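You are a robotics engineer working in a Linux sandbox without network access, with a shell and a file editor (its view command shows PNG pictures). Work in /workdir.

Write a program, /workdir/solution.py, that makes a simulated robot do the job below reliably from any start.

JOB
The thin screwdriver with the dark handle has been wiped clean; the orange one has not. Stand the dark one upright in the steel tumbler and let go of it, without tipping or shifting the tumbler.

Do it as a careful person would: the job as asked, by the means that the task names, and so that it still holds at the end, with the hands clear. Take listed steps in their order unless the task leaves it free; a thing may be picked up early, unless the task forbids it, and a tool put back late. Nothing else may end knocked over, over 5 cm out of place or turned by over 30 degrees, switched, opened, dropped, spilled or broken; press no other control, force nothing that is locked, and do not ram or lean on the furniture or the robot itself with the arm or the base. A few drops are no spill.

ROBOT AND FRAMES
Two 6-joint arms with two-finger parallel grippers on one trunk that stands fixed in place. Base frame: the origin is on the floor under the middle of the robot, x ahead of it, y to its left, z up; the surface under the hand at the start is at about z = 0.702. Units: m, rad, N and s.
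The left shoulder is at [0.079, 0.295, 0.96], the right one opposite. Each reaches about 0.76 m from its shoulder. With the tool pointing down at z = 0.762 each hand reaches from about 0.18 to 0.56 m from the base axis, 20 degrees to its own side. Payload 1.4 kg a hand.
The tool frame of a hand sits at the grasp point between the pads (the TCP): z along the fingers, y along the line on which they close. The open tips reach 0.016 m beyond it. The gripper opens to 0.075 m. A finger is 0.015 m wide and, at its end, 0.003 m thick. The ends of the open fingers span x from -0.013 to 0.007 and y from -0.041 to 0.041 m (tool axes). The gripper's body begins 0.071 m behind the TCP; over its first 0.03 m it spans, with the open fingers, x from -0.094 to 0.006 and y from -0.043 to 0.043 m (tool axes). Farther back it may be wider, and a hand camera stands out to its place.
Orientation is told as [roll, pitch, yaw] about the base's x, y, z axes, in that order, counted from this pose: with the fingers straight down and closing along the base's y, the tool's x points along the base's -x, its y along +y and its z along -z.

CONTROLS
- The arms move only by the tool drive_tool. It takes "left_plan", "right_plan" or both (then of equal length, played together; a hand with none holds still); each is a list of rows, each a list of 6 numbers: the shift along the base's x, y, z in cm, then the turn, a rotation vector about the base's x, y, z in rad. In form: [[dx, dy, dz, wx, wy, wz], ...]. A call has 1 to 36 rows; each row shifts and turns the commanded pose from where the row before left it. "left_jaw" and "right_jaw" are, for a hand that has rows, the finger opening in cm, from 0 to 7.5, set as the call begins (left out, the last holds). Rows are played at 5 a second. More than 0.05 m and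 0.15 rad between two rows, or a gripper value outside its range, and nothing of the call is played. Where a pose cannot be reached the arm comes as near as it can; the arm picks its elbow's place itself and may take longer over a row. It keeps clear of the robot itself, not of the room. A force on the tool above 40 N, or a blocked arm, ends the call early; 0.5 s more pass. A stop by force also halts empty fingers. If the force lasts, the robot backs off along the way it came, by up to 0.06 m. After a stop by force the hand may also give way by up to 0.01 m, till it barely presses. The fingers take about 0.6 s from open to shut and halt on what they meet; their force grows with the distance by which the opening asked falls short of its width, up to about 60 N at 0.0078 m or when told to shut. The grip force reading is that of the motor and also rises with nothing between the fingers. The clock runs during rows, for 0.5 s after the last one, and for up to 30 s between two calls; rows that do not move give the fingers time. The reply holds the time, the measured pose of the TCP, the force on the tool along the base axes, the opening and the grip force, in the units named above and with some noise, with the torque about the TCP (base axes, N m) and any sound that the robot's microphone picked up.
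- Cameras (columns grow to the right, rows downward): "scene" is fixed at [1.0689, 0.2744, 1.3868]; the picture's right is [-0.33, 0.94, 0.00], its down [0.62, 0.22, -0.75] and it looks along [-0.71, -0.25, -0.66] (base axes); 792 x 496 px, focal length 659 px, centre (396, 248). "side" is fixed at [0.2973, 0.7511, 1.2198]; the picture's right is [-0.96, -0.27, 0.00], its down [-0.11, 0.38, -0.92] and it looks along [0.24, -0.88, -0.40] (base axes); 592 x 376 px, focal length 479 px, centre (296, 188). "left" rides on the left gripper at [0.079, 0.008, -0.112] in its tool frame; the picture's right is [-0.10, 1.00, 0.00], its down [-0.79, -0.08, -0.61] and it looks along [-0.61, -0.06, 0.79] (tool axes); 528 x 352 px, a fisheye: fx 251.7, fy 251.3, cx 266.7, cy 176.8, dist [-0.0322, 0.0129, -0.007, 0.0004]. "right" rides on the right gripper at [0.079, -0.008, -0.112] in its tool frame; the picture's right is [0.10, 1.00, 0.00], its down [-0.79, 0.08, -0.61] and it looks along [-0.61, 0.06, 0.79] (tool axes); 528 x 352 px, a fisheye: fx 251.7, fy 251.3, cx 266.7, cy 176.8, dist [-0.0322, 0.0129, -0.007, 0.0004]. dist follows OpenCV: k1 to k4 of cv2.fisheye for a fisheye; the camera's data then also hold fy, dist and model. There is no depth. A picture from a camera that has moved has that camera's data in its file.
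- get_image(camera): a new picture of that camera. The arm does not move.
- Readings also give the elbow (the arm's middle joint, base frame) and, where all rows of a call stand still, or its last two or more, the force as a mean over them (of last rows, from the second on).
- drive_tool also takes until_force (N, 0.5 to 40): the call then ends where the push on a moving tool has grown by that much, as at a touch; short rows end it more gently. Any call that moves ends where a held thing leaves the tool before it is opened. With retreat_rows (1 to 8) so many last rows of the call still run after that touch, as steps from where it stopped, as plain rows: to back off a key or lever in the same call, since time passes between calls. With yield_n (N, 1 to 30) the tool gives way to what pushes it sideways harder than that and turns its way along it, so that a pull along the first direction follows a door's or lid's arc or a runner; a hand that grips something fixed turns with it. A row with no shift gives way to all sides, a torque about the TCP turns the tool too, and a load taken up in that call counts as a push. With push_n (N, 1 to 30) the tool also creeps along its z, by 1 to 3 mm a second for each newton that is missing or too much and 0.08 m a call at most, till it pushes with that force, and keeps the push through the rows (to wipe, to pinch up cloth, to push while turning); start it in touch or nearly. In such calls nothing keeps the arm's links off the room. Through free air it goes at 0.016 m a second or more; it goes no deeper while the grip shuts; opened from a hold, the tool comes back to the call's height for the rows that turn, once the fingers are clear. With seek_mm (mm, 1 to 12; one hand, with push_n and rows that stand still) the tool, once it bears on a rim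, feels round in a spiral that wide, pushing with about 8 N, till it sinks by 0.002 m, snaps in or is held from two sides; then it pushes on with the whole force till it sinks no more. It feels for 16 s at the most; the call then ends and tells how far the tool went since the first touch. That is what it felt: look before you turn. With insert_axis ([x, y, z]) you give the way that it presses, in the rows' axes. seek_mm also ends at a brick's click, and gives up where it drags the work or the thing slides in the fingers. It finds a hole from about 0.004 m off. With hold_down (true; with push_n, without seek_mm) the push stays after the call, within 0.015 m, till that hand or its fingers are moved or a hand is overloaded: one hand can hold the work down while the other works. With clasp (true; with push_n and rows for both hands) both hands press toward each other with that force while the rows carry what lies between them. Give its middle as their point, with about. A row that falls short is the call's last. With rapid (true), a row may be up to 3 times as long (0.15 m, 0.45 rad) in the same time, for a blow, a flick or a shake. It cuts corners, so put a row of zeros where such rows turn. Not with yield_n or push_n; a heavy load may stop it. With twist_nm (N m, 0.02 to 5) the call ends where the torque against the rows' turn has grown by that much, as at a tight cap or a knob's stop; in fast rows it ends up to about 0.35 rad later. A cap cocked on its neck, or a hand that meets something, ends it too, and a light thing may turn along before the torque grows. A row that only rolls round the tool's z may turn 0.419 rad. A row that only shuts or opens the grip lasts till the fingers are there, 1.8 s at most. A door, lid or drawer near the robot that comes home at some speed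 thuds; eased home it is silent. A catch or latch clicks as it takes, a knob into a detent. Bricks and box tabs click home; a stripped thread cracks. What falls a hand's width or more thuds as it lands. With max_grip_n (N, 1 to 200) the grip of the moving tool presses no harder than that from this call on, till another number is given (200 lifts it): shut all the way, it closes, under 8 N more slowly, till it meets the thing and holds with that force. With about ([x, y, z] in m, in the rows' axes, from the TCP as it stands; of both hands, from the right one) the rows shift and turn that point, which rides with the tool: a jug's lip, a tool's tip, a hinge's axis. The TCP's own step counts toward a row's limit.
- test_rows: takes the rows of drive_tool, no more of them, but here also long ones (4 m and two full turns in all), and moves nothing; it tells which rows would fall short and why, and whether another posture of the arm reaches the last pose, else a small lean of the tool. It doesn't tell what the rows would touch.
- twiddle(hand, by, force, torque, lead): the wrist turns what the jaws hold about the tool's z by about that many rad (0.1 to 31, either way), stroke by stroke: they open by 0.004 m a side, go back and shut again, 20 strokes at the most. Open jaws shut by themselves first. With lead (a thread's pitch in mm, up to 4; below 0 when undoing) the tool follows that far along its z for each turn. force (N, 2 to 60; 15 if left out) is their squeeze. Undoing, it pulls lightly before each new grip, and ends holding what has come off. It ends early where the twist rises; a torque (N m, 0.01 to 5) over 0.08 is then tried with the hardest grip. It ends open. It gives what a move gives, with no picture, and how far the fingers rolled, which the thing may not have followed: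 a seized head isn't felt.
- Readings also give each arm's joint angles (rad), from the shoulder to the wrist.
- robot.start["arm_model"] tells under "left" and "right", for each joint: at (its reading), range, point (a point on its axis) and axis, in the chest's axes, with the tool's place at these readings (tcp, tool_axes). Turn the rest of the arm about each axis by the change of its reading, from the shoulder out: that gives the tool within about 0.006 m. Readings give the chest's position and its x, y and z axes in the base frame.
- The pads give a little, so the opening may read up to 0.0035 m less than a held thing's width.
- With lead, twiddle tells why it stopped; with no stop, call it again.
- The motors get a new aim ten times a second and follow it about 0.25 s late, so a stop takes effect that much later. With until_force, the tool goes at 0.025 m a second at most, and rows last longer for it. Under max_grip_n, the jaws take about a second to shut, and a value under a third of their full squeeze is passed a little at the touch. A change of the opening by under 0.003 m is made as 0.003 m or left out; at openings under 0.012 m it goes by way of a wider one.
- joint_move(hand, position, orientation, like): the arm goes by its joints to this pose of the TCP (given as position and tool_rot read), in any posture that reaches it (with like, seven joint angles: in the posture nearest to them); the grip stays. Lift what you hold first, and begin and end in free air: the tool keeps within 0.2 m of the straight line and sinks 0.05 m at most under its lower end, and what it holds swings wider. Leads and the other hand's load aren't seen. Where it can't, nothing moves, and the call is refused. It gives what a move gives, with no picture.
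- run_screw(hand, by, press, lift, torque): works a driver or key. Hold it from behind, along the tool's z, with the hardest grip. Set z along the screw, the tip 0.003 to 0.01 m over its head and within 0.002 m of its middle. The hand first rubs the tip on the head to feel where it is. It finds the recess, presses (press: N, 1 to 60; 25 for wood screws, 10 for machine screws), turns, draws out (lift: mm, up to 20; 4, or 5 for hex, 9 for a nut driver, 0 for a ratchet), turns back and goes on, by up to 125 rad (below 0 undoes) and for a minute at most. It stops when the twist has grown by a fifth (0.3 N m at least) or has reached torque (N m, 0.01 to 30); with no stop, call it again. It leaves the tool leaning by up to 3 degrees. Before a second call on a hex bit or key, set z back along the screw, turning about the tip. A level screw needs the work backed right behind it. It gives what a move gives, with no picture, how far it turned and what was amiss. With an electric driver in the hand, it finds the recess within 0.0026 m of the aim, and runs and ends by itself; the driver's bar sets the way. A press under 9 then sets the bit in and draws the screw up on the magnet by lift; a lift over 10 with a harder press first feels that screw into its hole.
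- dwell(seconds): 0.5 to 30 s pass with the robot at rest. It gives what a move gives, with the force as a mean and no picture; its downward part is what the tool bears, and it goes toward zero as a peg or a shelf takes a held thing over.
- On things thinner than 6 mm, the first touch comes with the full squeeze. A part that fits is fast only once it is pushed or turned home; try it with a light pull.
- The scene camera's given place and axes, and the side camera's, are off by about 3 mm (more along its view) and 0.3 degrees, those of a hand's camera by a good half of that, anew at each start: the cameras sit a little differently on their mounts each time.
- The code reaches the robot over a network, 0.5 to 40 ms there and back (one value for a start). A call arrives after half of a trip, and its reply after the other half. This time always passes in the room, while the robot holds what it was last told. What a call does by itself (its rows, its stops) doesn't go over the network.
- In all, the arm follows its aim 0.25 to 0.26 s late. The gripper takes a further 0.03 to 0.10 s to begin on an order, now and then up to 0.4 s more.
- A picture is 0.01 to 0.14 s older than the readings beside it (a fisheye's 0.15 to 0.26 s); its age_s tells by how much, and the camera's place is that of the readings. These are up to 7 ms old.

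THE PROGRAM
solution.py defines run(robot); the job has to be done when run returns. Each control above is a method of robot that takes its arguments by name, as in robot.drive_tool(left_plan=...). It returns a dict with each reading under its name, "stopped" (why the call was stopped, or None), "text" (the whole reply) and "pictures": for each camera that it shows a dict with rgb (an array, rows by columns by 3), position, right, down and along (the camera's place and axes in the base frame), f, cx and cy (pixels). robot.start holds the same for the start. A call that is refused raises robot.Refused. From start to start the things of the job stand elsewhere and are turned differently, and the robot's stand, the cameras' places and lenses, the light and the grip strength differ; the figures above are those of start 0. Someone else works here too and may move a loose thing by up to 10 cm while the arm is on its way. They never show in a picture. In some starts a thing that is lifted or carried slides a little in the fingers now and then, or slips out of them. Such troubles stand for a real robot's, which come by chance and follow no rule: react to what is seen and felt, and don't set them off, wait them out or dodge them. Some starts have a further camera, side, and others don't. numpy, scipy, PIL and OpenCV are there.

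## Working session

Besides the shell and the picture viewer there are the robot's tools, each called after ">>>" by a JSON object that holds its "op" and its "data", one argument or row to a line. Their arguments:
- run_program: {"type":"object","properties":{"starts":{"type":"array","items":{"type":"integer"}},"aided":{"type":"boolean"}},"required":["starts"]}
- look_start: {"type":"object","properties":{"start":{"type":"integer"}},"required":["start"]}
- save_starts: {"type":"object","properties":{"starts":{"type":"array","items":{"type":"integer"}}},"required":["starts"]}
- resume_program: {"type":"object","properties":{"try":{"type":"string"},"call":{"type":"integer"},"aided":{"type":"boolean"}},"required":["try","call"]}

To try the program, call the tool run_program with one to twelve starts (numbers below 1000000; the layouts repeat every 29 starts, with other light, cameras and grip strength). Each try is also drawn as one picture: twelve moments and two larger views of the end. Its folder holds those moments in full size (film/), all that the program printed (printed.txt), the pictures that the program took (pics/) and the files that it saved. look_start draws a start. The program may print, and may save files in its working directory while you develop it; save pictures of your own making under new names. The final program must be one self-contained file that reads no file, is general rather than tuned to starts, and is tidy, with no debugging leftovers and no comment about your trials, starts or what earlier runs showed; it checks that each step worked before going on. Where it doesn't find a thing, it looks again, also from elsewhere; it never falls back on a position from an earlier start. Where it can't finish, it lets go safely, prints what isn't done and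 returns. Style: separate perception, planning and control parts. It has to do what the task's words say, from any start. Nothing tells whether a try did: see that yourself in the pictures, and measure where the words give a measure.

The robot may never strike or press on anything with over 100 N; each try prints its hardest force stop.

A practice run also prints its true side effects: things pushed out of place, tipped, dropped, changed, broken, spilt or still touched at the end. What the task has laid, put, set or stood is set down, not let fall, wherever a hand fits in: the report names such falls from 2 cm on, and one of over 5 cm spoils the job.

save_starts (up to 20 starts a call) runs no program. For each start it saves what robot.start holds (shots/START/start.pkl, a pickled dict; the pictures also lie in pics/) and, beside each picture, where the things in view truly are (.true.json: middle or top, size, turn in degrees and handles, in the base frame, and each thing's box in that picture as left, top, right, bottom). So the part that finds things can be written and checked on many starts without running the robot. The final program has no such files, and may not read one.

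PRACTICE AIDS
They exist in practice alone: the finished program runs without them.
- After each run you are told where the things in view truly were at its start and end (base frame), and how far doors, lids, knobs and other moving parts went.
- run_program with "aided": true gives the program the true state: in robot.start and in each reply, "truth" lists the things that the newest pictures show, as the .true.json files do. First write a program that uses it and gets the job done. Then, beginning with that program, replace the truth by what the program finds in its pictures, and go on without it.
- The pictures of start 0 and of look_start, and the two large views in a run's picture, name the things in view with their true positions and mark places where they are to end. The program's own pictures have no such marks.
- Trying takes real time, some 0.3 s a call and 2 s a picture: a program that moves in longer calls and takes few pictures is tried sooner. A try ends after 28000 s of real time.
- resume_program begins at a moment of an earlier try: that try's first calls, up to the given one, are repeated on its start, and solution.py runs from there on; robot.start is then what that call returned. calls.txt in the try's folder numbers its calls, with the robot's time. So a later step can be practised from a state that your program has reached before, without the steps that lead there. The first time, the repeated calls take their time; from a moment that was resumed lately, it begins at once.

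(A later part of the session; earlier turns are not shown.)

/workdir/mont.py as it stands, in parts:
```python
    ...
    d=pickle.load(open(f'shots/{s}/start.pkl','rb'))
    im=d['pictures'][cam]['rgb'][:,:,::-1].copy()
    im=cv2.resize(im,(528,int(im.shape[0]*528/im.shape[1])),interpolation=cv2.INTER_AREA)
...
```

View /workdir/view/m1.png

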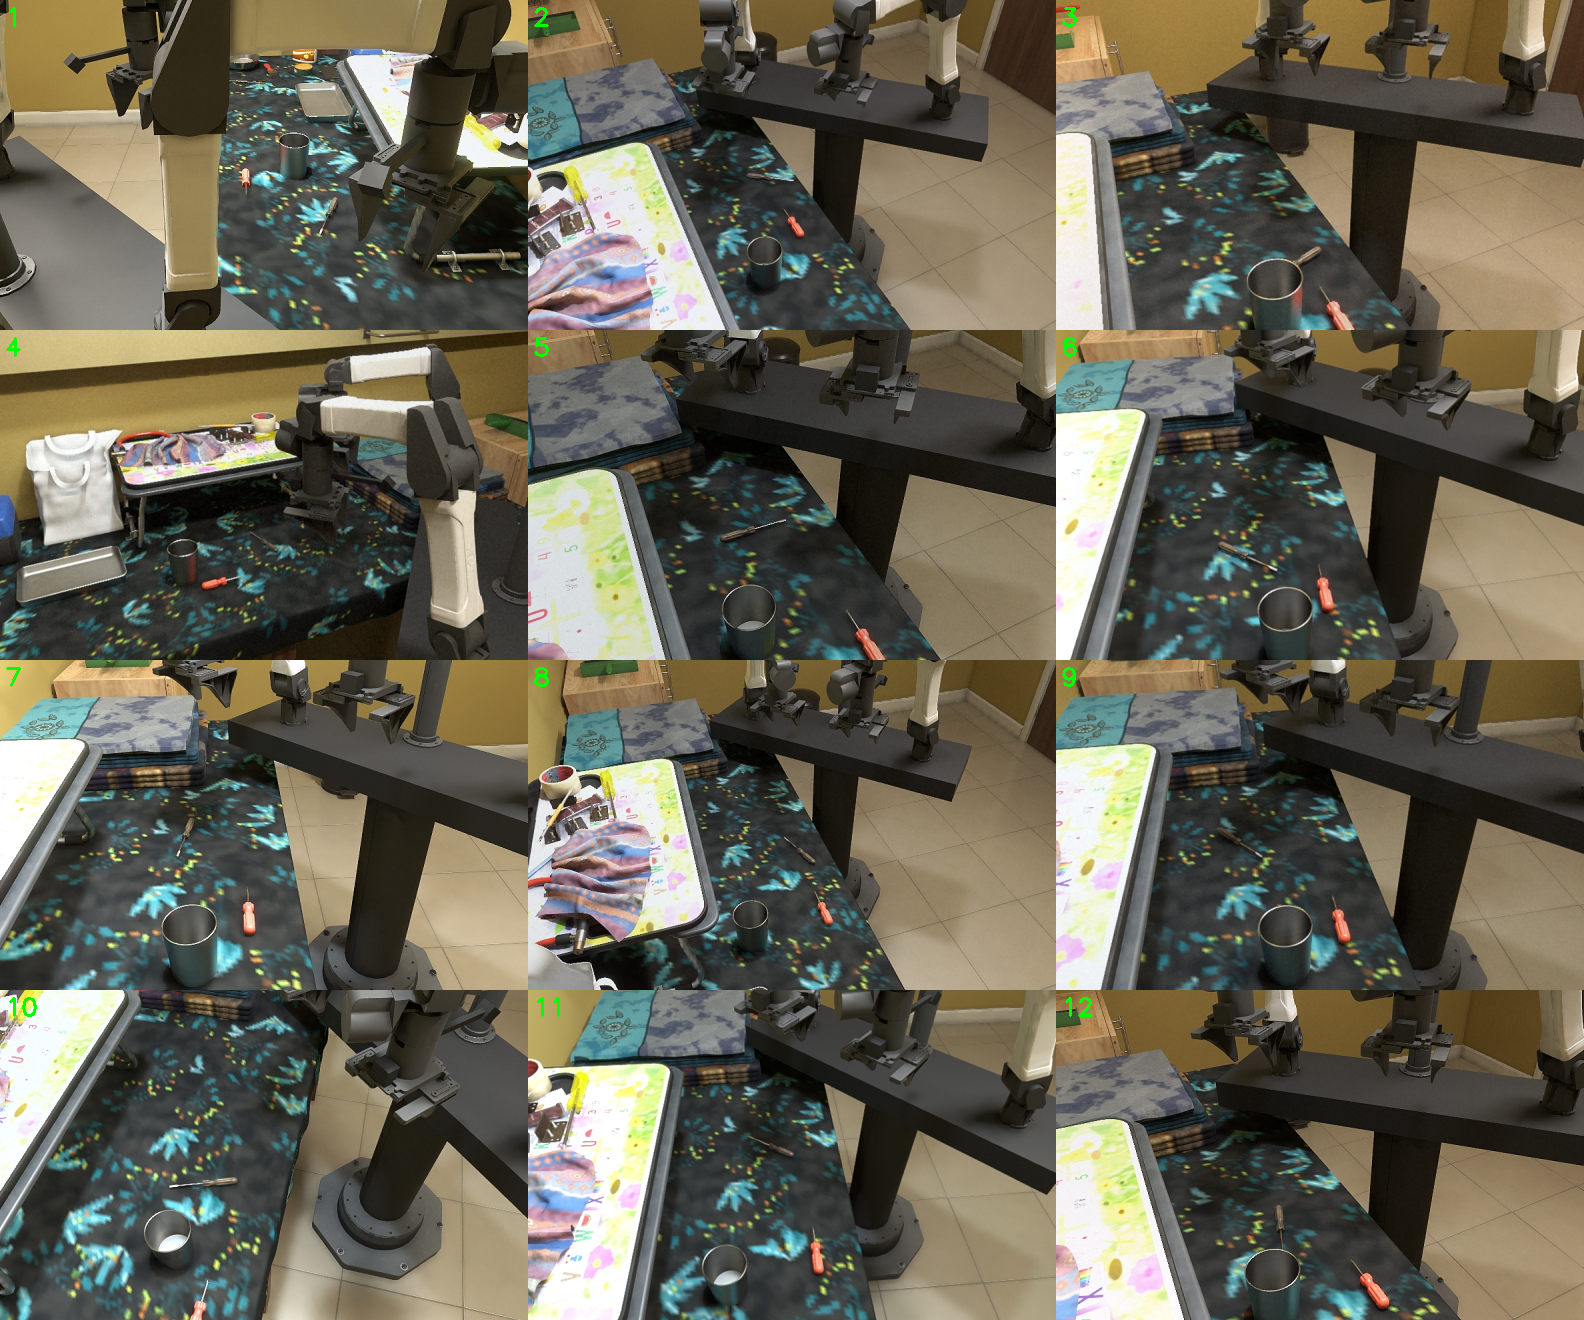

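View /workdir/view/m2.png

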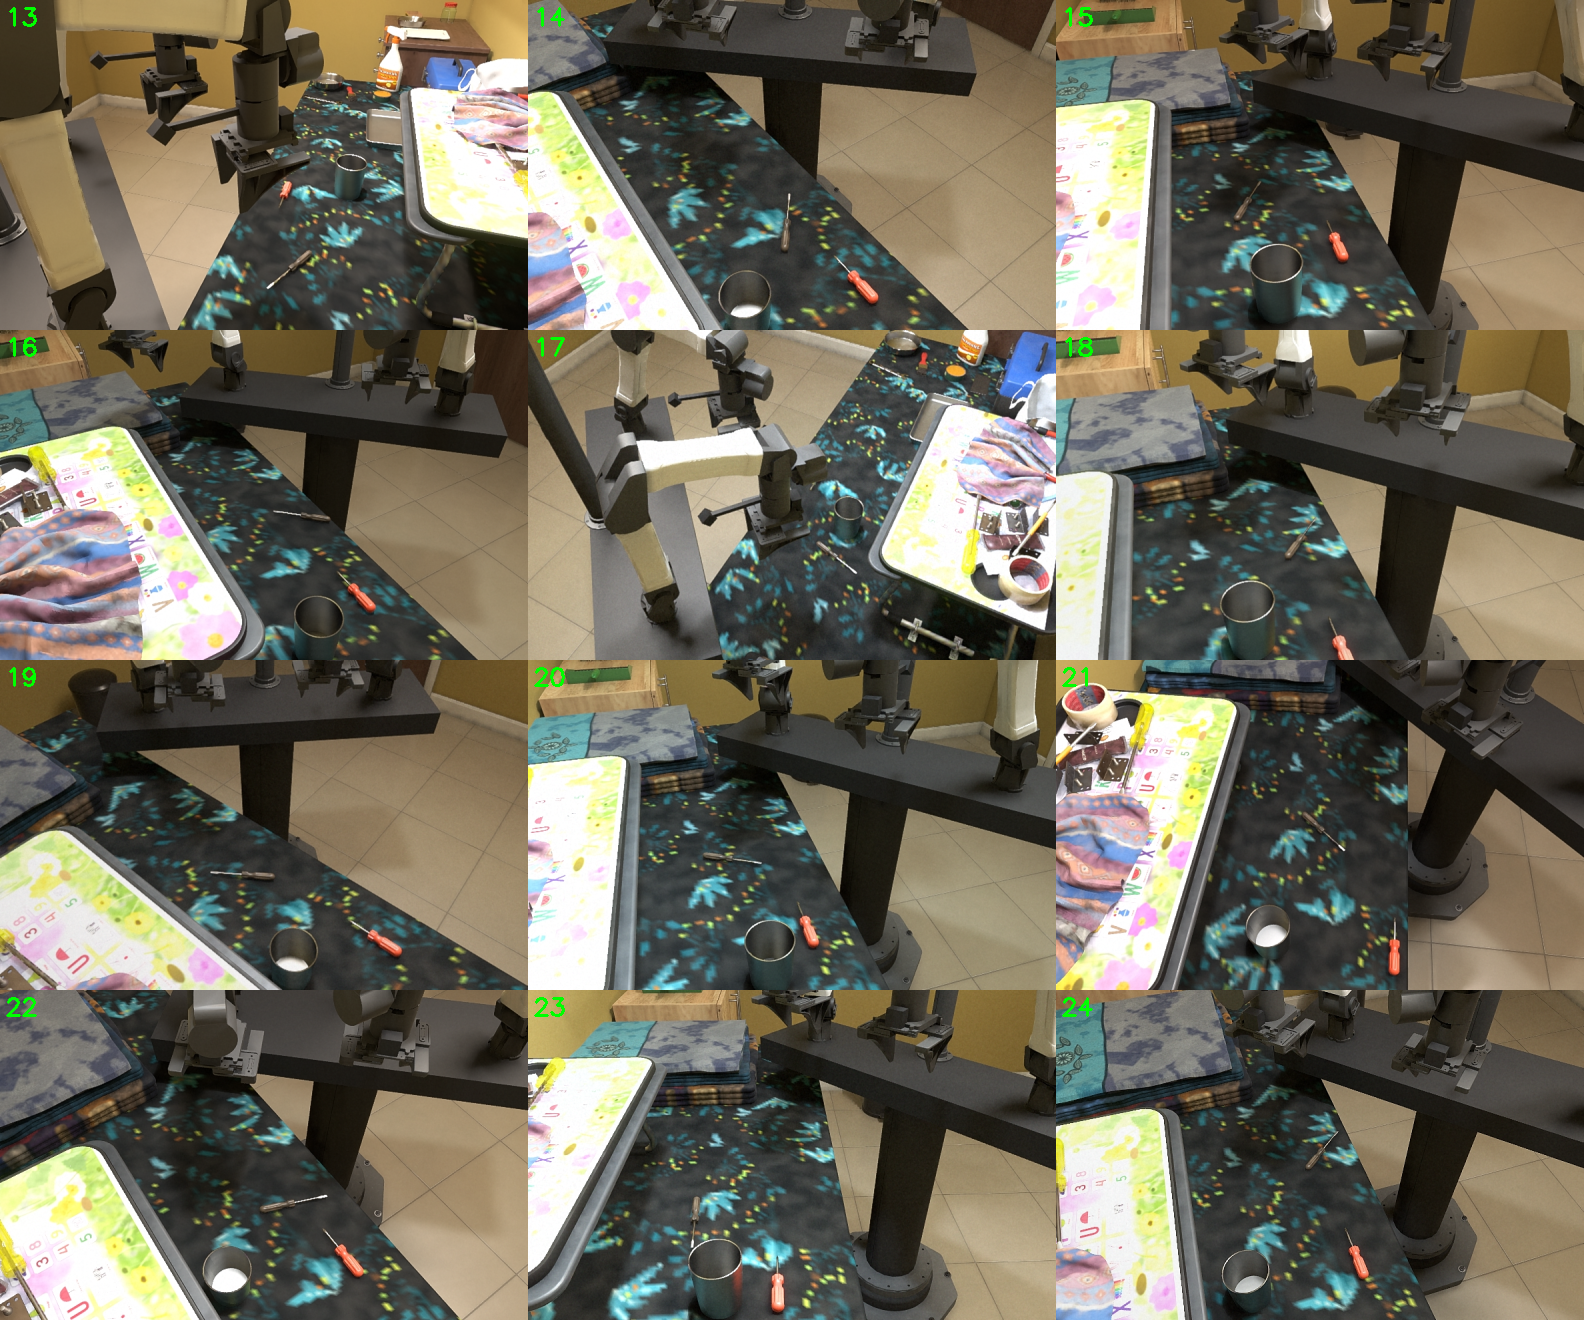

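View /workdir/view/m3.png

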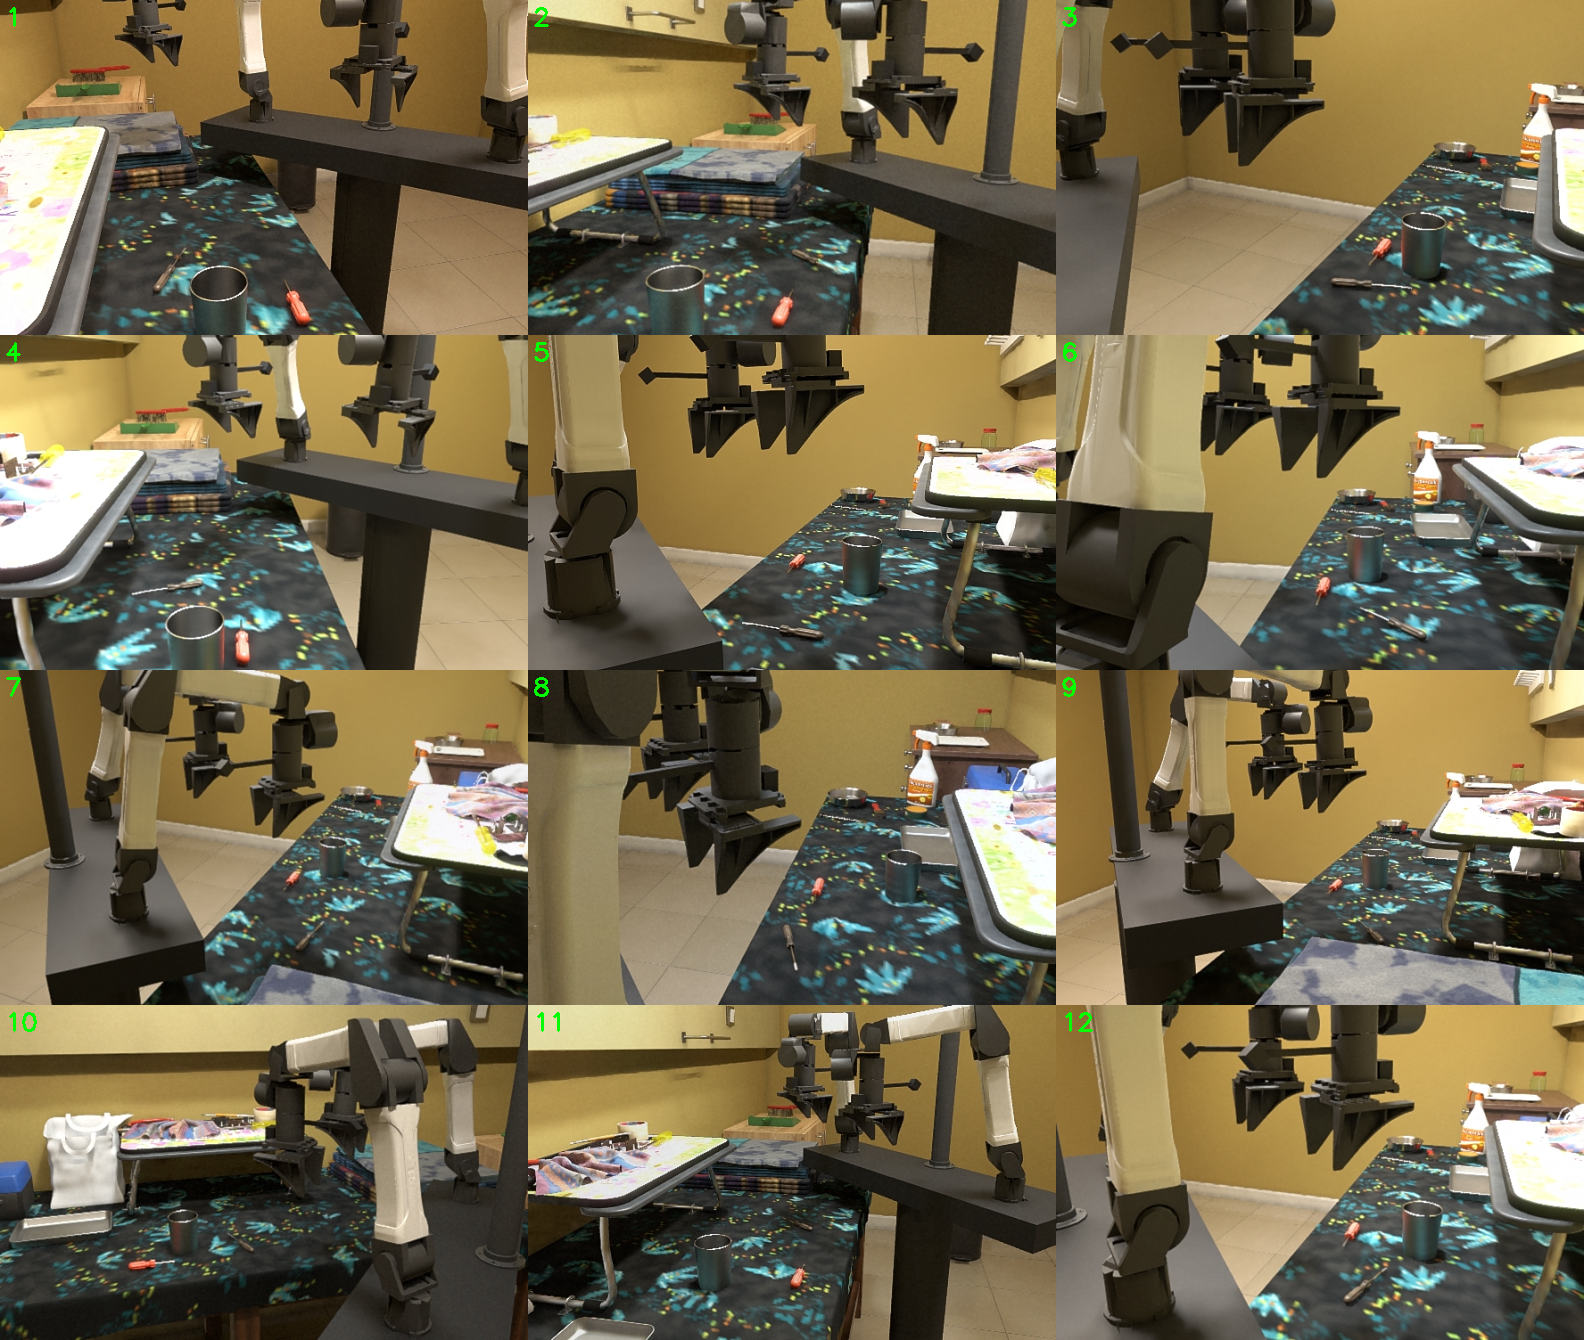

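```bash
cd /workdir; pip list 2>/dev/null | head -30; cat > common.py <<'E'
import pickle,json,numpy as np,cv2
TZ=0.702
def load(s):
    d=pickle.load(open(f'/workdir/shots/{s}/start.pkl','rb'))
    t={x['name']:x for x in json.load(open(f'/workdir/shots/{s}/pics/000_scene.true.json'))['things']}
    return d,t
def proj(p,P):
    R=np.array([p['right'],p['down'],p['along']]); q=(np.asarray(P)-p['position'])@R.T
    if p.get('model')=='fisheye':
        r=np.hypot(q[...,0],q[...,1])+1e-12; th=np.arctan2(r,q[...,2]); k=p['dist']
        td=th*(1+k[0]*th**2+k[1]*th**4+k[2]*th**6+k[3]*th**8)
        return np.stack([p['cx']+p['f']*td*q[...,0]/r,p['cy']+p['fy']*td*q[...,1]/r],-1)
    return np.stack([p['cx']+p['f']*q[...,0]/q[...,2],p['cy']+p['f']*q[...,1]/q[...,2]],-1)
def sample(p,P,interp=cv2.INTER_CUBIC):
    uv=proj(p,P).astype(np.float32)
    return cv2.remap(p['rgb'],uv[...,0],uv[...,1],interp)
def patch(p,c,yaw,L=0.1,W=0.03,res=0.0005,z=None):
    a=np.arange(-L,L,res); b=np.arange(-W,W,res); A,B=np.meshgrid(a,b)
    d=np.array([np.cos(yaw),np.sin(yaw),0]); n=np.array([np.sin(yaw),-np.cos(yaw),0])
    c=np.array(c,float)
    if z is not None: c[2]=z
    return sample(p,c+A[...,None]*d+B[...,None]*n)
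def grid(ims,n):
    ims=list(ims)
    while len(ims)%n: ims.append(ims[0]*0)
    return np.vstack([np.hstack(ims[i:i+n]) for i in range(0,len(ims),n)])
E
python3 - <<'E'
from common import *
ims=[]
for s in range(40):
    d,t=load(s); x=t['thin screwdriver']
    im=patch(d['pictures']['scene'],x['centre'],np.radians(x['yaw']),L=0.09,W=0.025)[:,:,::-1].copy()
    im=(255*(im/255.)**0.7).astype(np.uint8)
    cv2.putText(im,str(s),(2,14),0,0.5,(0,255,0),1); ims.append(im)
cv2.imwrite('view/a.png',grid(ims,4))
E
```

```text
(no output)
```

View /workdir/view/a.png

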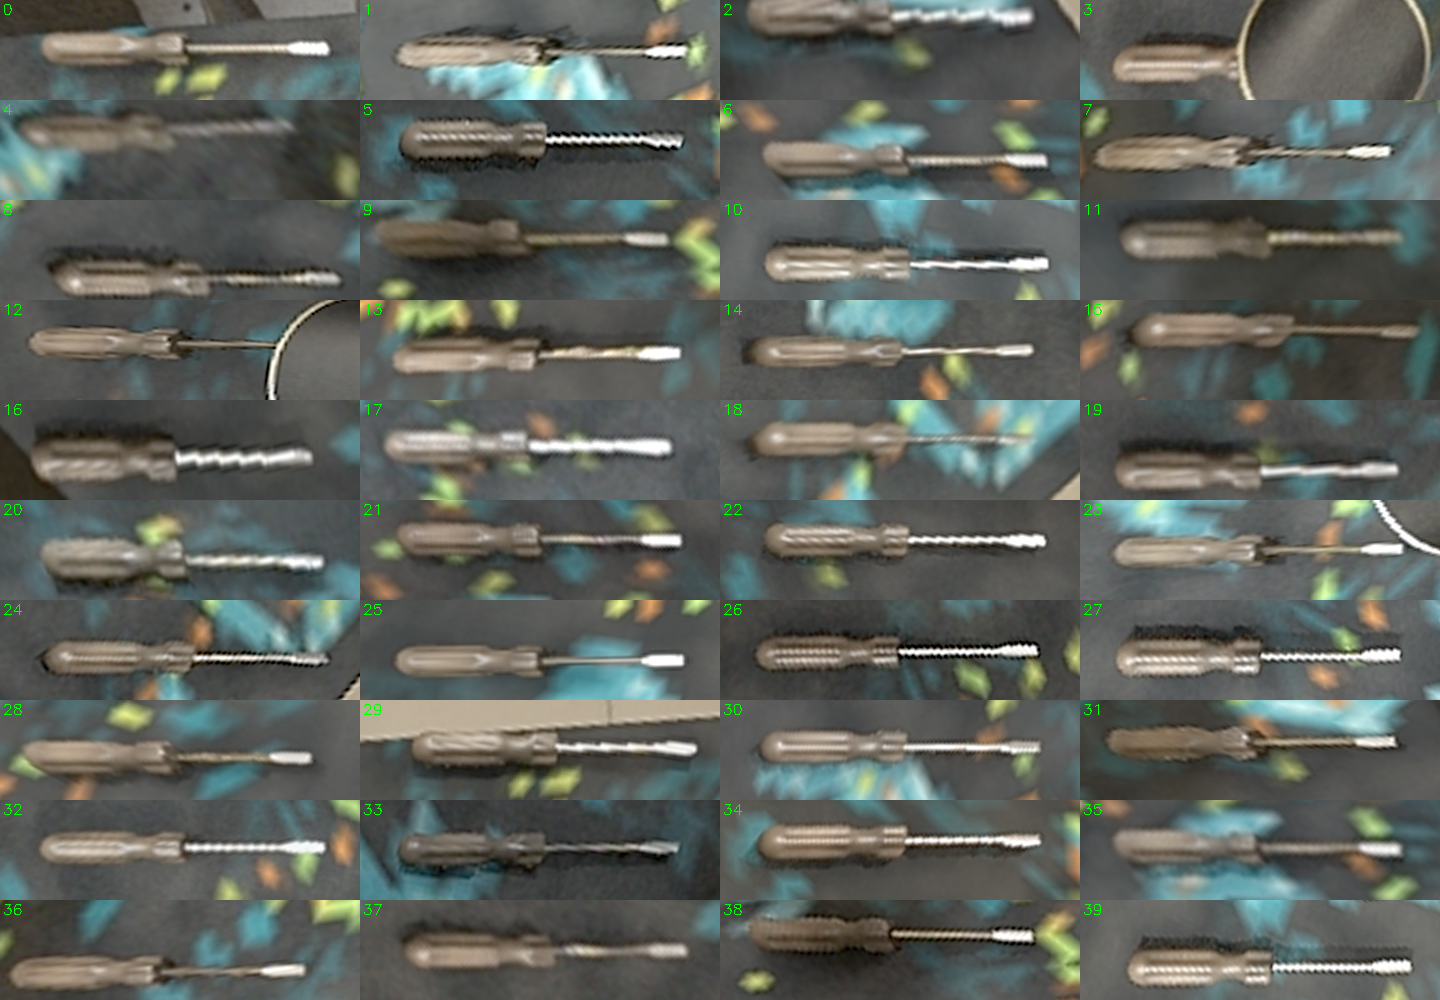

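```bash
cd /workdir
cat > solution.py <<'E'
import pickle, numpy as np
from scipy.spatial.transform import Rotation as Rot
R0=np.diag([-1.,1,-1])
LOG=[]
def pose(r,h): return np.array(r[h+'_position']), Rot.from_euler('xyz',r[h+'_tool_rot']).as_matrix()@R0
def tool(yaw,pitch):
    return Rot.from_euler('z',yaw,degrees=True).as_matrix()@Rot.from_euler('y',-pitch,degrees=True).as_matrix()@R0
def run(robot):
    st={'r':robot.start}
    LOG.append(('start',robot.start))
    def go(h,p,R,**kw):
        p0,Rm=pose(st['r'],h)
        dp=np.array(p)-p0; w=Rot.from_matrix(R@Rm.T).as_rotvec()
        n=int(max(np.linalg.norm(dp)/0.025,np.linalg.norm(w)/0.1))+1
        r=robot.drive_tool(**{h+'_plan':[list(dp*100/n)+list(w/n)]*n},**kw)
        st['r']=r; p1,R1=pose(r,h)
        print(h,'n',n,'t',r['time'],'err',np.round((p1-p)*1000,1),np.round(np.degrees(Rot.from_matrix(R1@R.T).as_rotvec()),2),r['stopped'],list(r['pictures']),r[h+'_force'])
        LOG.append(('go',r)); return r
    def pic(c):
        r=robot.get_image(camera=c); LOG.append(('pic',r)); return r
    h='right'
    r=go(h,[0.42,-0.2,0.95],tool(20,10)); print(r['text'])
    go(h,[0.42,-0.2,0.95],tool(20,10)); go(h,[0.42,-0.2,0.95],tool(20,10)); r=pic(h); print(r['text'], list(r))
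    for p,R in [([0.42,-0.2,0.85],tool(20,0)),([0.42,-0.2,0.78],tool(20,0)),([0.42,-0.2,0.78],tool(80,0)),([0.42,-0.2,0.78],tool(-40,0)),([0.36,-0.2,0.78],tool(20,-20)),([0.46,-0.18,0.8],tool(20,30)),([0.46,-0.18,0.95],tool(20,45)),([0.52,-0.12,0.95],tool(25,70))]:
        go(h,p,R); go(h,p,R); pic(h)
    pic('scene'); pic('side')
    r=robot.dwell(seconds=1); print(r['text'])
    print(robot.test_rows(right_plan=[[60,0,0,0,0,0]]))
    pickle.dump(LOG,open('log.pkl','wb'))
E
```

```text
(no output)
```

>>> {"op": "run_program", "data": {
  "starts": [20]
}}

```text
start 20: the program ran to its end; ended at 30 s after 32 calls; force stops 0; side effects: none; picture: runs/003_start20/film.png
truly, at the start (base frame, m): thin screwdriver middle [0.435, -0.197, 0.709], turned 108.0 degrees; steel tumbler middle [0.647, 0.04, 0.752], turned -68.0 degrees; short screwdriver middle [0.518, 0.037, 0.711], turned -135.0 degrees
truly, at the end (base frame, m): thin screwdriver middle [0.435, -0.197, 0.709], turned 108.0 degrees; steel tumbler middle [0.647, 0.04, 0.752], turned -68.0 degrees; short screwdriver middle [0.518, 0.037, 0.711], turned -135.0 degrees; large screwdriver middle [0.711, -0.407, 0.955], turned 51.0 degrees; studded bracket middle [0.761, -0.393, 0.956], turned -132.0 degrees; striped rag middle [0.912, -0.248, 0.954], its own corners [[1.017, -0.096, 0.942], [0.769, -0.29, 0.942], [0.897, -0.395, 0.942], [1.045, -0.275, 0.942]], 61% lying open; studded bracket middle [0.819, -0.409, 0.956], turned -116.0 degrees; screw packet middle [0.779, -0.454, 0.947]
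-3.1, -0.2, -0.8]
taken ['stopped', 'text', 'taken', 'pictures']
right n 4 t 5.0 err [1.2 1.5 1.9] [ 0.55 -0.35  0.11] None [] [-6.1, -2.1, 0.2]
right n 1 t 5.8 err [-0.2  0.7 -1.3] [-0.06  0.16  0.23] None [] [-1.0, -1.8, -0.1]
right n 3 t 6.9 err [3.5 0.4 4. ] [ 0.04 -0.11 -0.23] None [] [-3.5, -2.0, 2.1]
right n 1 t 7.7 err [-0.3 -0.8 -1.2] [ 0.07  0.15 -0.23] None [] [-0.2, 0.0, 1.1]
right n 11 t 10.4 err [-2.9 -2.2 -8.5] [-0.84  0.5  -0.3 ] None [] [3.3, 1.1, -1.4]
right n 1 t 11.2 err [-1.  -0.2 -1.6] [-0.05 -0.28  0.39] None [] [2.7, 1.3, -1.7]
right n 22 t 16.1 err [-2.2  1.5  1.6] [-0.83  1.06  0.64] None [] [1.8, 0.9, -1.7]
right n 1 t 16.9 err [ 0.2  0.4 -0.1] [-0.26 -0.31 -0.11] None [] [4.4, 1.8, -0.5]
right n 12 t 19.8 err [4.  1.2 6.4] [ 1.18 -0.74 -1.28] None [] [-0.5, 0.3, 0.2]
right n 1 t 20.6 err [ 0.8 -0.3  1.1] [-0.28  0.14  0.19] None [] [-4.4, -2.2, 2.1]
right n 9 t 22.9 err [-4.6 -0.5 -7. ] [-0.87  1.36  0.03] None [] [0.8, 1.0, -1.5]
right n 1 t 23.7 err [-0.4  0.5 -1.2] [-0.07 -0.11  0.28] None [] [0.9, 2.4, -2.0]
right n 7 t 25.6 err [-0.2 -0.2 -2.1] [-0.08 -0.13 -0.01] None [] [0.9, -0.6, -2.7]
right n 1 t 26.4 err [0.7 0.1 0.2] [-0.08 -0.13  0.1 ] None [] [-0.4, -0.7, -1.7]
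right n 5 t 27.9 err [ 3.8 -1.9 12.4] [ 0.62 -0.93 -0.28] None [] [1.0, -0.5, 4.4]
right n 1 t 28.7 err [-1.2  1.1 -0.8] [0.1  0.03 0.08] None [] [1.0, -0.4, 2.7]
time: 30.3
left_position: [0.2669, 0.0618, 0.9941]
left_tool_rot: [-0.002, -0.011, -0.002]
left_force: [-1.2, 0.7, -0.6]
left_mean force: [0.02, 0.16, -0.05]
left_moment: [-0.02, 0.01, 0.02]
left_grip_width: 0.0751
left_gripper_force: 0.0
left_joint angles: [0.763, 0.279, 0.0, 1.449, 1.405, 1.576, 0.759]
left_elbow: [0.127, 0.2361, 1.2138]
right_position: [0.5187, -0.1188, 0.9491]
right_tool_rot: [0.005, -1.222, 0.433]
right_force: [0.5, 0.0, 2.6]
right_mean force: [0.19, -0.56, 2.0]
right_moment: [0.01, 0.1, 0.01]
right_grip_width: 0.0751
right_gripper_force: 0.1
right_joint angles: [0.351, 0.216, 0.0, 2.208, -0.501, 1.489, -0.028]
right_elbow: [0.1321, -0.274, 1.218]
chest position: [0.0, 0.0, 0.96]
chest axes: [[1.0, 0.0, 0.0], [0.0, 1.0, 0.0], [0.0, 0.0, 1.0]]
{'stopped': None, 'text': 'right hand would fall short: row 1 (row 1: the arm is stretched; short by 0.354 m and 0.0 rad; no clear posture reaches the last pose from here)', 'right hand would fall short': 'row 1 (row 1: the arm is stretched; short by 0.354 m and 0.0 rad; no clear posture reaches the last pose from here)', 'pictures': {}}
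```

```bash
cd /workdir; ls runs/003_start20 runs/003_start20/pics; head -30 runs/003_start20/printed.txt; head -8 runs/003_start20/calls.txt | cut -c1-200; python3 - <<'E'
from common import *
import glob
ims=[cv2.imread(f) for f in sorted(glob.glob('runs/003_start20/pics/*right.png'))]
cv2.imwrite('view/a.png',grid(ims[-9:],3))
E
```

```text
runs/003_start20:
calls.txt
film
film.png
log.pkl
pics
printed.txt
solution.py

runs/003_start20/pics:
000_left.json
000_left.png
000_right.json
000_right.png
000_scene.json
000_scene.png
000_side.json
000_side.png
004_right.json
004_right.png
008_right.json
008_right.png
011_right.json
011_right.png
015_right.json
015_right.png
019_right.json
019_right.png
022_right.json
022_right.png
026_right.json
026_right.png
029_right.json
029_right.png
033_right.json
033_right.png
034_scene.json
034_scene.png
035_side.json
035_side.png
right n 8 t 2.2 err [-3.  -1.7  1.4] [-0.41  0.31 -0.05] None [] [-8.1, -1.9, -2.8]
time: 2.2
left_position: [0.267, 0.0619, 0.9941]
left_tool_rot: [-0.002, -0.011, -0.002]
left_force: [0.4, -0.6, -0.5]
left_moment: [-0.03, 0.0, 0.02]
left_grip_width: 0.0751
left_gripper_force: 0.0
left_joint angles: [0.763, 0.279, 0.0, 1.449, 1.405, 1.576, 0.759]
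left_elbow: [0.127, 0.2361, 1.2138]
right_position: [0.417, -0.2017, 0.9514]
right_tool_rot: [-0.005, -0.167, 0.349]
right_force: [-8.1, -1.9, -2.8]
right_moment: [-0.01, 0.01, -0.06]
right_grip_width: 0.0751
right_gripper_force: 0.0
right_joint angles: [0.274, 0.393, 0.0, 1.45, 1.131, 1.564, -0.073]
right_elbow: [0.1769, -0.267, 1.2041]
right joints allow a turn about the tool's z of: [2.094, -1.92]
chest position: [0.0, 0.0, 0.96]
chest axes: [[1.0, 0.0, 0.0], [0.0, 1.0, 0.0], [0.0, 0.0, 1.0]]
right n 1 t 2.9 err [0.8 0.3 0.5] [ 0.27 -0.42 -0.04] None [] [-3.1, -0.4, -1.8]
right n 1 t 3.6 err [ 1.   0.8 -0.4] [ 0.03 -0.08 -0.  ] None [] [-3.1, -0.2, -0.8]
taken ['stopped', 'text', 'taken', 'pictures']
right n 4 t 5.0 err [1.2 1.5 1.9] [ 0.55 -0.35  0.11] None [] [-6.1, -2.1, 0.2]
right n 1 t 5.8 err [-0.2  0.7 -1.3] [-0.06  0.16  0.23] None [] [-1.0, -1.8, -0.1]
right n 3 t 6.9 err [3.5 0.4 4. ] [ 0.04 -0.11 -0.23] None [] [-3.5, -2.0, 2.1]
right n 1 t 7.7 err [-0.3 -0.8 -1.2] [ 0.07  0.15 -0.23] None [] [-0.2, 0.0, 1.1]
right n 11 t 10.4 err [-2.9 -2.2 -8.5] [-0.84  0.5  -0.3 ] None [] [3.3, 1.1, -1.4]
right n 1 t 11.2 err [-1.  -0.2 -1.6] [-0.05 -0.28  0.39] None [] [2.7, 1.3, -1.7]
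1 2.2 s drive_tool
2 2.9 s drive_tool
3 3.6 s drive_tool
4 3.7 s get_image
5 5.0 s drive_tool
6 5.8 s drive_tool
7 5.8 s get_image
8 6.9 s drive_tool
```

View /workdir/view/a.png

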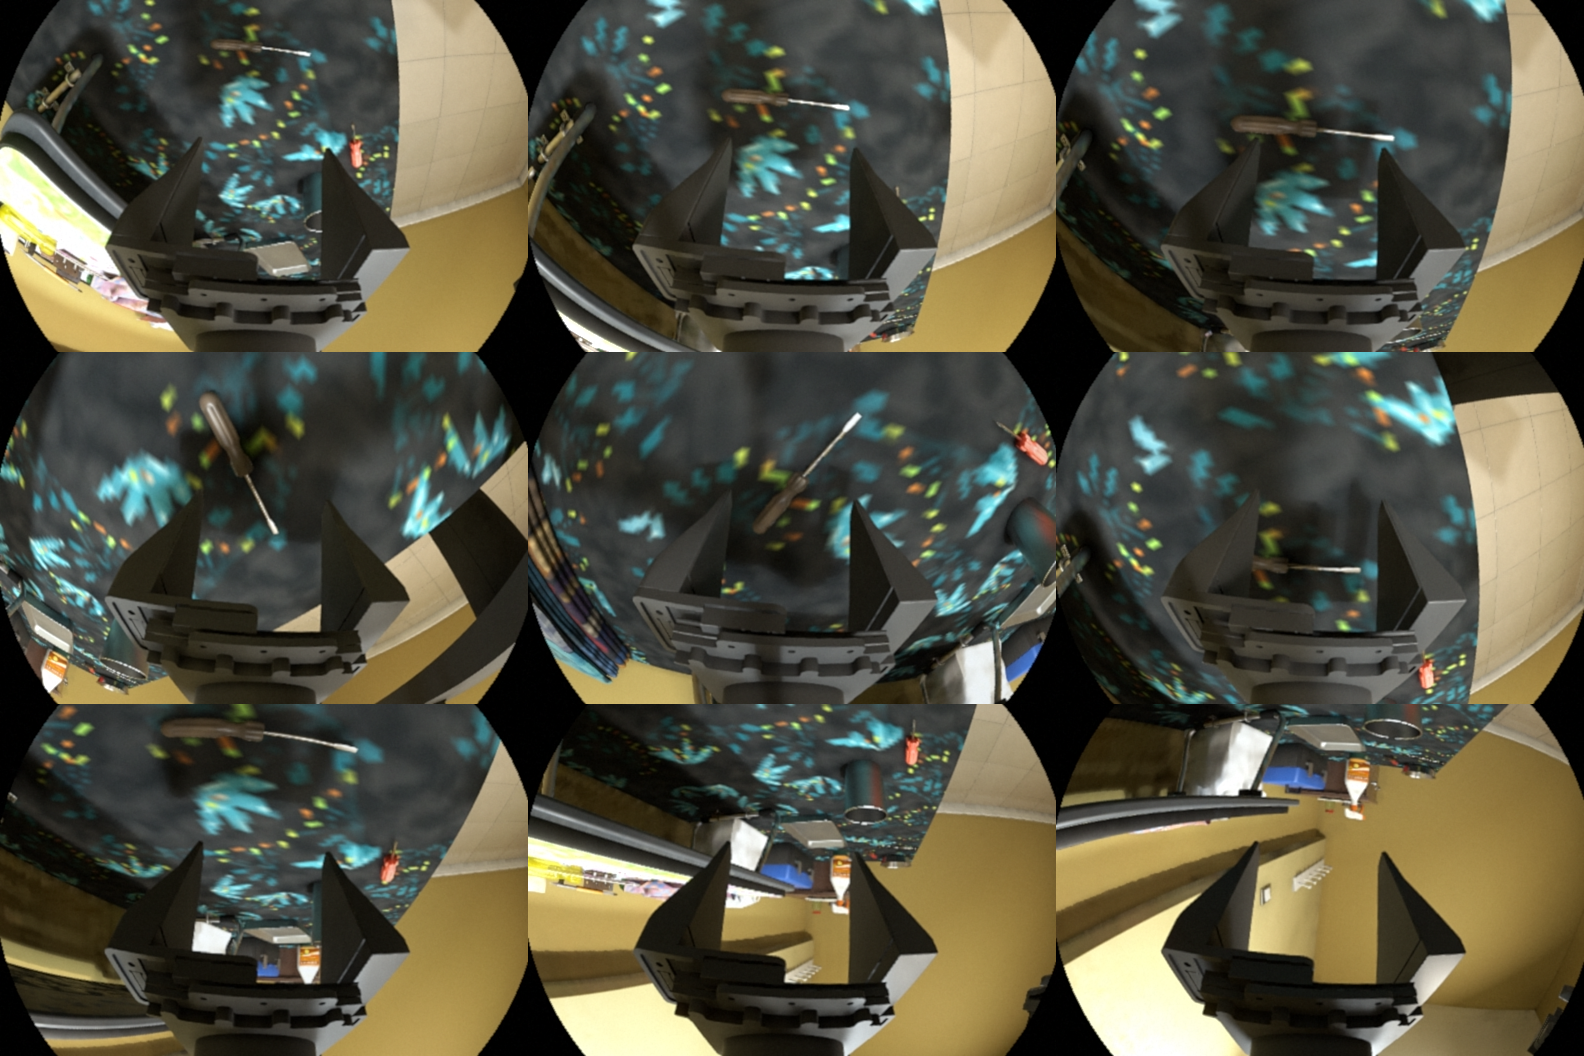

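```bash
cd /workdir; cat > reg.py <<'E'
import numpy as np, cv2
from scipy.spatial.transform import Rotation as Rot
from scipy.optimize import least_squares
TZ=0.702
class Cam:
    def __init__(s,p):
        s.rgb=p['rgb']; s.pos=np.array(p['position'],float)
        s.R=Rot.from_matrix(np.array([p['right'],p['down'],p['along']]).T).as_matrix()
        s.f=np.array([p['f'],p.get('fy',p['f'])]); s.c=np.array([p['cx'],p['cy']]); s.k=p['dist'] if p.get('model')=='fisheye' else None
    def moved(s,x):
        import copy; c=copy.copy(s); c.pos=s.pos+x[:3]; c.R=Rot.from_rotvec(x[3:]).as_matrix()@s.R; return c
    def project(s,P):
        q=(P-s.pos)@s.R
        if s.k is None: return s.c+s.f*q[...,:2]/np.maximum(q[...,2:],1e-6)
        r=np.hypot(q[...,0],q[...,1])+1e-12; th=np.arctan2(r,q[...,2]); t2=th*th;k=s.k
        td=th*(1+t2*(k[0]+t2*(k[1]+t2*(k[2]+t2*k[3]))))
        return s.c+s.f*q[...,:2]*(td/r)[...,None]
    def rays(s,uv):
        m=(np.asarray(uv,float)-s.c)/s.f
        if s.k is None: q=np.concatenate([m,np.ones(m.shape[:-1]+(1,))],-1)
        else:
            td=np.hypot(m[...,0],m[...,1])+1e-12; th=td.copy();k=s.k
            for _ in range(6):
                t2=th*th; th=td/(1+t2*(k[0]+t2*(k[1]+t2*(k[2]+t2*k[3]))))
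            q=np.concatenate([m*(np.sin(th)/td)[...,None],np.cos(th)[...,None]],-1)
        q=q/np.linalg.norm(q,axis=-1,keepdims=True)
        return q@s.R.T
    def hit(s,uv,z):
        d=s.rays(uv); return s.pos+d*((z-s.pos[2])/d[...,2])[...,None]
RES=0.002; X0,Y0=0.05,-0.65; NX,NY=480,560
gx,gy=np.meshgrid(X0+RES*np.arange(NX),Y0+RES*np.arange(NY))
G=np.stack([gx,gy,gx*0+TZ],-1)
def ortho(c):
    uv=c.project(G).astype(np.float32); h,w=c.rgb.shape[:2]
    ok=(uv[...,0]>1)&(uv[...,0]<w-2)&(uv[...,1]>1)&(uv[...,1]<h-2)
    d=G-c.pos; n=np.linalg.norm(d,axis=-1)
    if c.k is not None:
        ok&=(-d[...,2]/n>0.3)&(np.linalg.norm((uv-c.c)/c.f,axis=-1)<1.03)
        m=np.ones((h,w),np.uint8); cv2.fillPoly(m,[np.array([[95,250],[195,125],[212,135],[212,245],[315,245],[315,135],[335,130],[440,245],[380,352],[150,352]])],0)
        ok&=cv2.remap(m,uv[...,0],uv[...,1],cv2.INTER_NEAREST)>0
    im=cv2.remap(c.rgb,uv[...,0],uv[...,1],cv2.INTER_LINEAR)
    return im,ok
def feat(im,ok):
    f=im.astype(np.float32); s=f.sum(-1)+90
    a=np.stack([(f[...,2]+f[...,1]-2*f[...,0])/s,1.5*(f[...,1]-f[...,2])/s,0.25*np.log(s)],-1)
    w=ok.astype(np.float32)[...,None]
    def bl(sig): return cv2.GaussianBlur(a*w,(0,0),sig)/(cv2.GaussianBlur(w,(0,0),sig)[...,None]+1e-6)
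    return (bl(0.8)-bl(6))*w
def matches(c,ref,S,H=14,step=10,thr=0.55):
    im,ok=ortho(c); F=feat(im,ok); RF,rok=ref
    cov=cv2.blur(ok.astype(np.float32),(2*H+1,2*H+1)); rcov=cv2.blur(rok.astype(np.float32),(2*H+1,2*H+1))
    E=cv2.blur((F[...,:2]**2).sum(-1),(2*H+1,2*H+1))
    A=[];B=[]
    for j in range(H+S,NY-H-S,step):
        for i in range(H+S,NX-H-S,step):
            if cov[j,i]<0.9 or E[j,i]<0.02**2 or rcov[j,i]<0.3: continue
            r=cv2.matchTemplate(RF[j-H-S:j+H+S+1,i-H-S:i+H+S+1],F[j-H:j+H+1,i-H:i+H+1],cv2.TM_CCORR_NORMED)
            _,mx,_,(u,v)=cv2.minMaxLoc(r)
            if mx<thr or u in(0,2*S) or v in (0,2*S): continue
            du=0.5*(r[v,u-1]-r[v,u+1])/(r[v,u-1]+r[v,u+1]-2*mx-1e-9); dv=0.5*(r[v-1,u]-r[v+1,u])/(r[v-1,u]+r[v+1,u]-2*mx-1e-9)
            A.append(G[j,i]); B.append(G[j,i]+RES*np.array([u+du-S,v+dv-S,0]))
    return np.array(A),np.array(B)
def register(c0,ref,sig=np.array([.02]*3+[.08]*3),verbose=False):
    x=np.zeros(6); rng=np.random.default_rng(0)
    for it,S in enumerate((25,6,3)):
        c=c0.moved(x); A,B=matches(c,ref,S)
        if len(A)<6: return None,0,0
        uv=c.project(A)
        def res(y,idx=slice(None)): return (c0.moved(y).hit(uv[idx],TZ)-B[idx])[:,:2]
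        if it==0:
            r0=res(x); J=np.stack([(res(x+1e-4*e)-r0)/1e-4 for e in np.eye(6)],-1)
            best=(-1,None)
            for _ in range(300):
                idx=rng.choice(len(A),3,replace=False); Jm=J[idx].reshape(-1,6)/0.003
                y=-np.linalg.solve(Jm.T@Jm+np.diag(sig**-2.),Jm.T@r0[idx].ravel()/0.003)
                n=(np.linalg.norm(r0+J@y,axis=1)<0.006).sum()
                if n>best[0]: best=(n,y)
            x=best[1]
        for tol in (0.008,0.004,0.003):
            inl=np.linalg.norm(res(x),axis=1)<tol
            x=least_squares(lambda y:np.r_[res(y,inl).ravel()/0.002,y/sig],x).x
        if verbose: print(len(A),inl.sum())
    return x,inl.sum(),np.sqrt((res(x,inl)**2).mean())
E
cat > t_reg.py <<'E'
from reg import *
import pickle,sys,time
L=pickle.load(open(sys.argv[1],'rb'))
sc=Cam(L[0][1]['pictures']['scene']); im,ok=ortho(sc); ref=(feat(im,ok),ok)
cv2.imwrite('view/ortho.png',im[:,:,::-1])
last=L[0][1]
np.set_printoptions(precision=1,suppress=True)
for k,r in L:
    if k!='pic': last=r
    for n,p in r['pictures'].items():
        if n=='scene': continue
        c=Cam(p); t=time.time(); x,ni,rms=register(c,ref)
        if x is None: print(n,'fail'); continue
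        s=''
        if n in('left','right'):
            tcp=np.array(last[n+'_position']); c2=c.moved(x); Rt=Rot.from_euler('xyz',last[n+'_tool_rot']).as_matrix()@np.diag([-1.,1,-1])
            s=('tcp err',(c2.pos+c2.R@c.R.T@(tcp-c.pos)-tcp)*1000,'rot tool',np.degrees(Rt.T@x[3:]),np.round(last[n+'_joint angles'],1))
        print(n,x[:3]*1000,np.degrees(x[3:]),ni,'%.1f'%(rms*1000),'%.1fs'%(time.time()-t),*s)
E
python3 t_reg.py runs/003_start20/log.pkl
```

```text
right [5.4 4.5 0.5] [ 1.6 -0.1  0.3] 394 0.7 2.0s tcp err [5.6 8.  0.9] rot tool [-1.6 -0.1 -0.3] [0.4 0.  0.  1.6 1.5 1.6 0.4]
left [14.7 -2.  -7.3] [ 5.  -1.1  1.5] 316 0.8 2.2s tcp err [16.8  9.8 -5.9] rot tool [-5.  -1.1 -1.4] [0.8 0.3 0.  1.4 1.4 1.6 0.8]
side [-2.4 -2.1 -3.4] [-0.  -0.1  0. ] 402 1.0 3.6s
right [ 3.8 -0.1  2. ] [1.8 0.2 0.8] 217 0.6 1.6s tcp err [2.9 4.1 3. ] rot tool [-1.8 -0.4 -0.5] [ 0.3  0.4  0.   1.4  1.1  1.6 -0.1]
right [ 5.6 -0.4  1.8] [2.  0.2 0.3] 169 0.6 1.2s tcp err [5.1 3.7 2.9] rot tool [-1.9 -0.5 -0.3] [ 0.3  0.6  0.   1.5  1.   1.6 -0.1]
right [5.5 1.7 2.5] [1.8 0.1 0.5] 116 0.6 1.0s tcp err [5.1 5.7 3.6] rot tool [-1.7 -0.5 -0.5] [ 0.3  0.8  0.   1.6  0.8  1.6 -0.1]
right [ 4.8  1.2 -2.9] [1.5 0.4 0. ] 172 0.5 0.9s tcp err [ 4.   4.  -0.9] rot tool [-0.6 -1.4 -0. ] [ 0.4  0.7  0.   1.7  0.7  1.6 -1. ]
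right [6.3 2.3 3.5] [ 1.4 -0.3  0.6] 189 0.5 1.1s tcp err [7.4 5.8 2.8] rot tool [-1.3  0.7 -0.6] [0.2 0.7 0.  1.7 0.7 1.6 0.9]
right [8.7 1.1 0.6] [ 2.5 -0.  -1.1] 139 0.6 1.2s tcp err [9.2 6.2 1.6] rot tool [-2.6 -0.9  0.2] [ 0.3  0.9  0.   1.5  1.1  1.6 -0. ]
right [3.3 0.9 1.4] [1.  0.3 1.4] 167 0.7 1.2s tcp err [1.7 4.7 1.9] rot tool [-1.6 -0.1 -0.7] [ 0.3  0.5  0.   2.   0.1  1.5 -0.1]
right [ 2.1 -0.9  3. ] [0.6 0.1 1.7] 118 0.7 1.1s tcp err [0.4 2.9 3.3] rot tool [-1.6 -0.1 -0.7] [ 0.3  0.1  0.   2.   0.3  1.5 -0.1]
right fail
side [-2.3 -2.  -3.4] [-0.  -0.1  0. ] 406 1.0 3.4s
```

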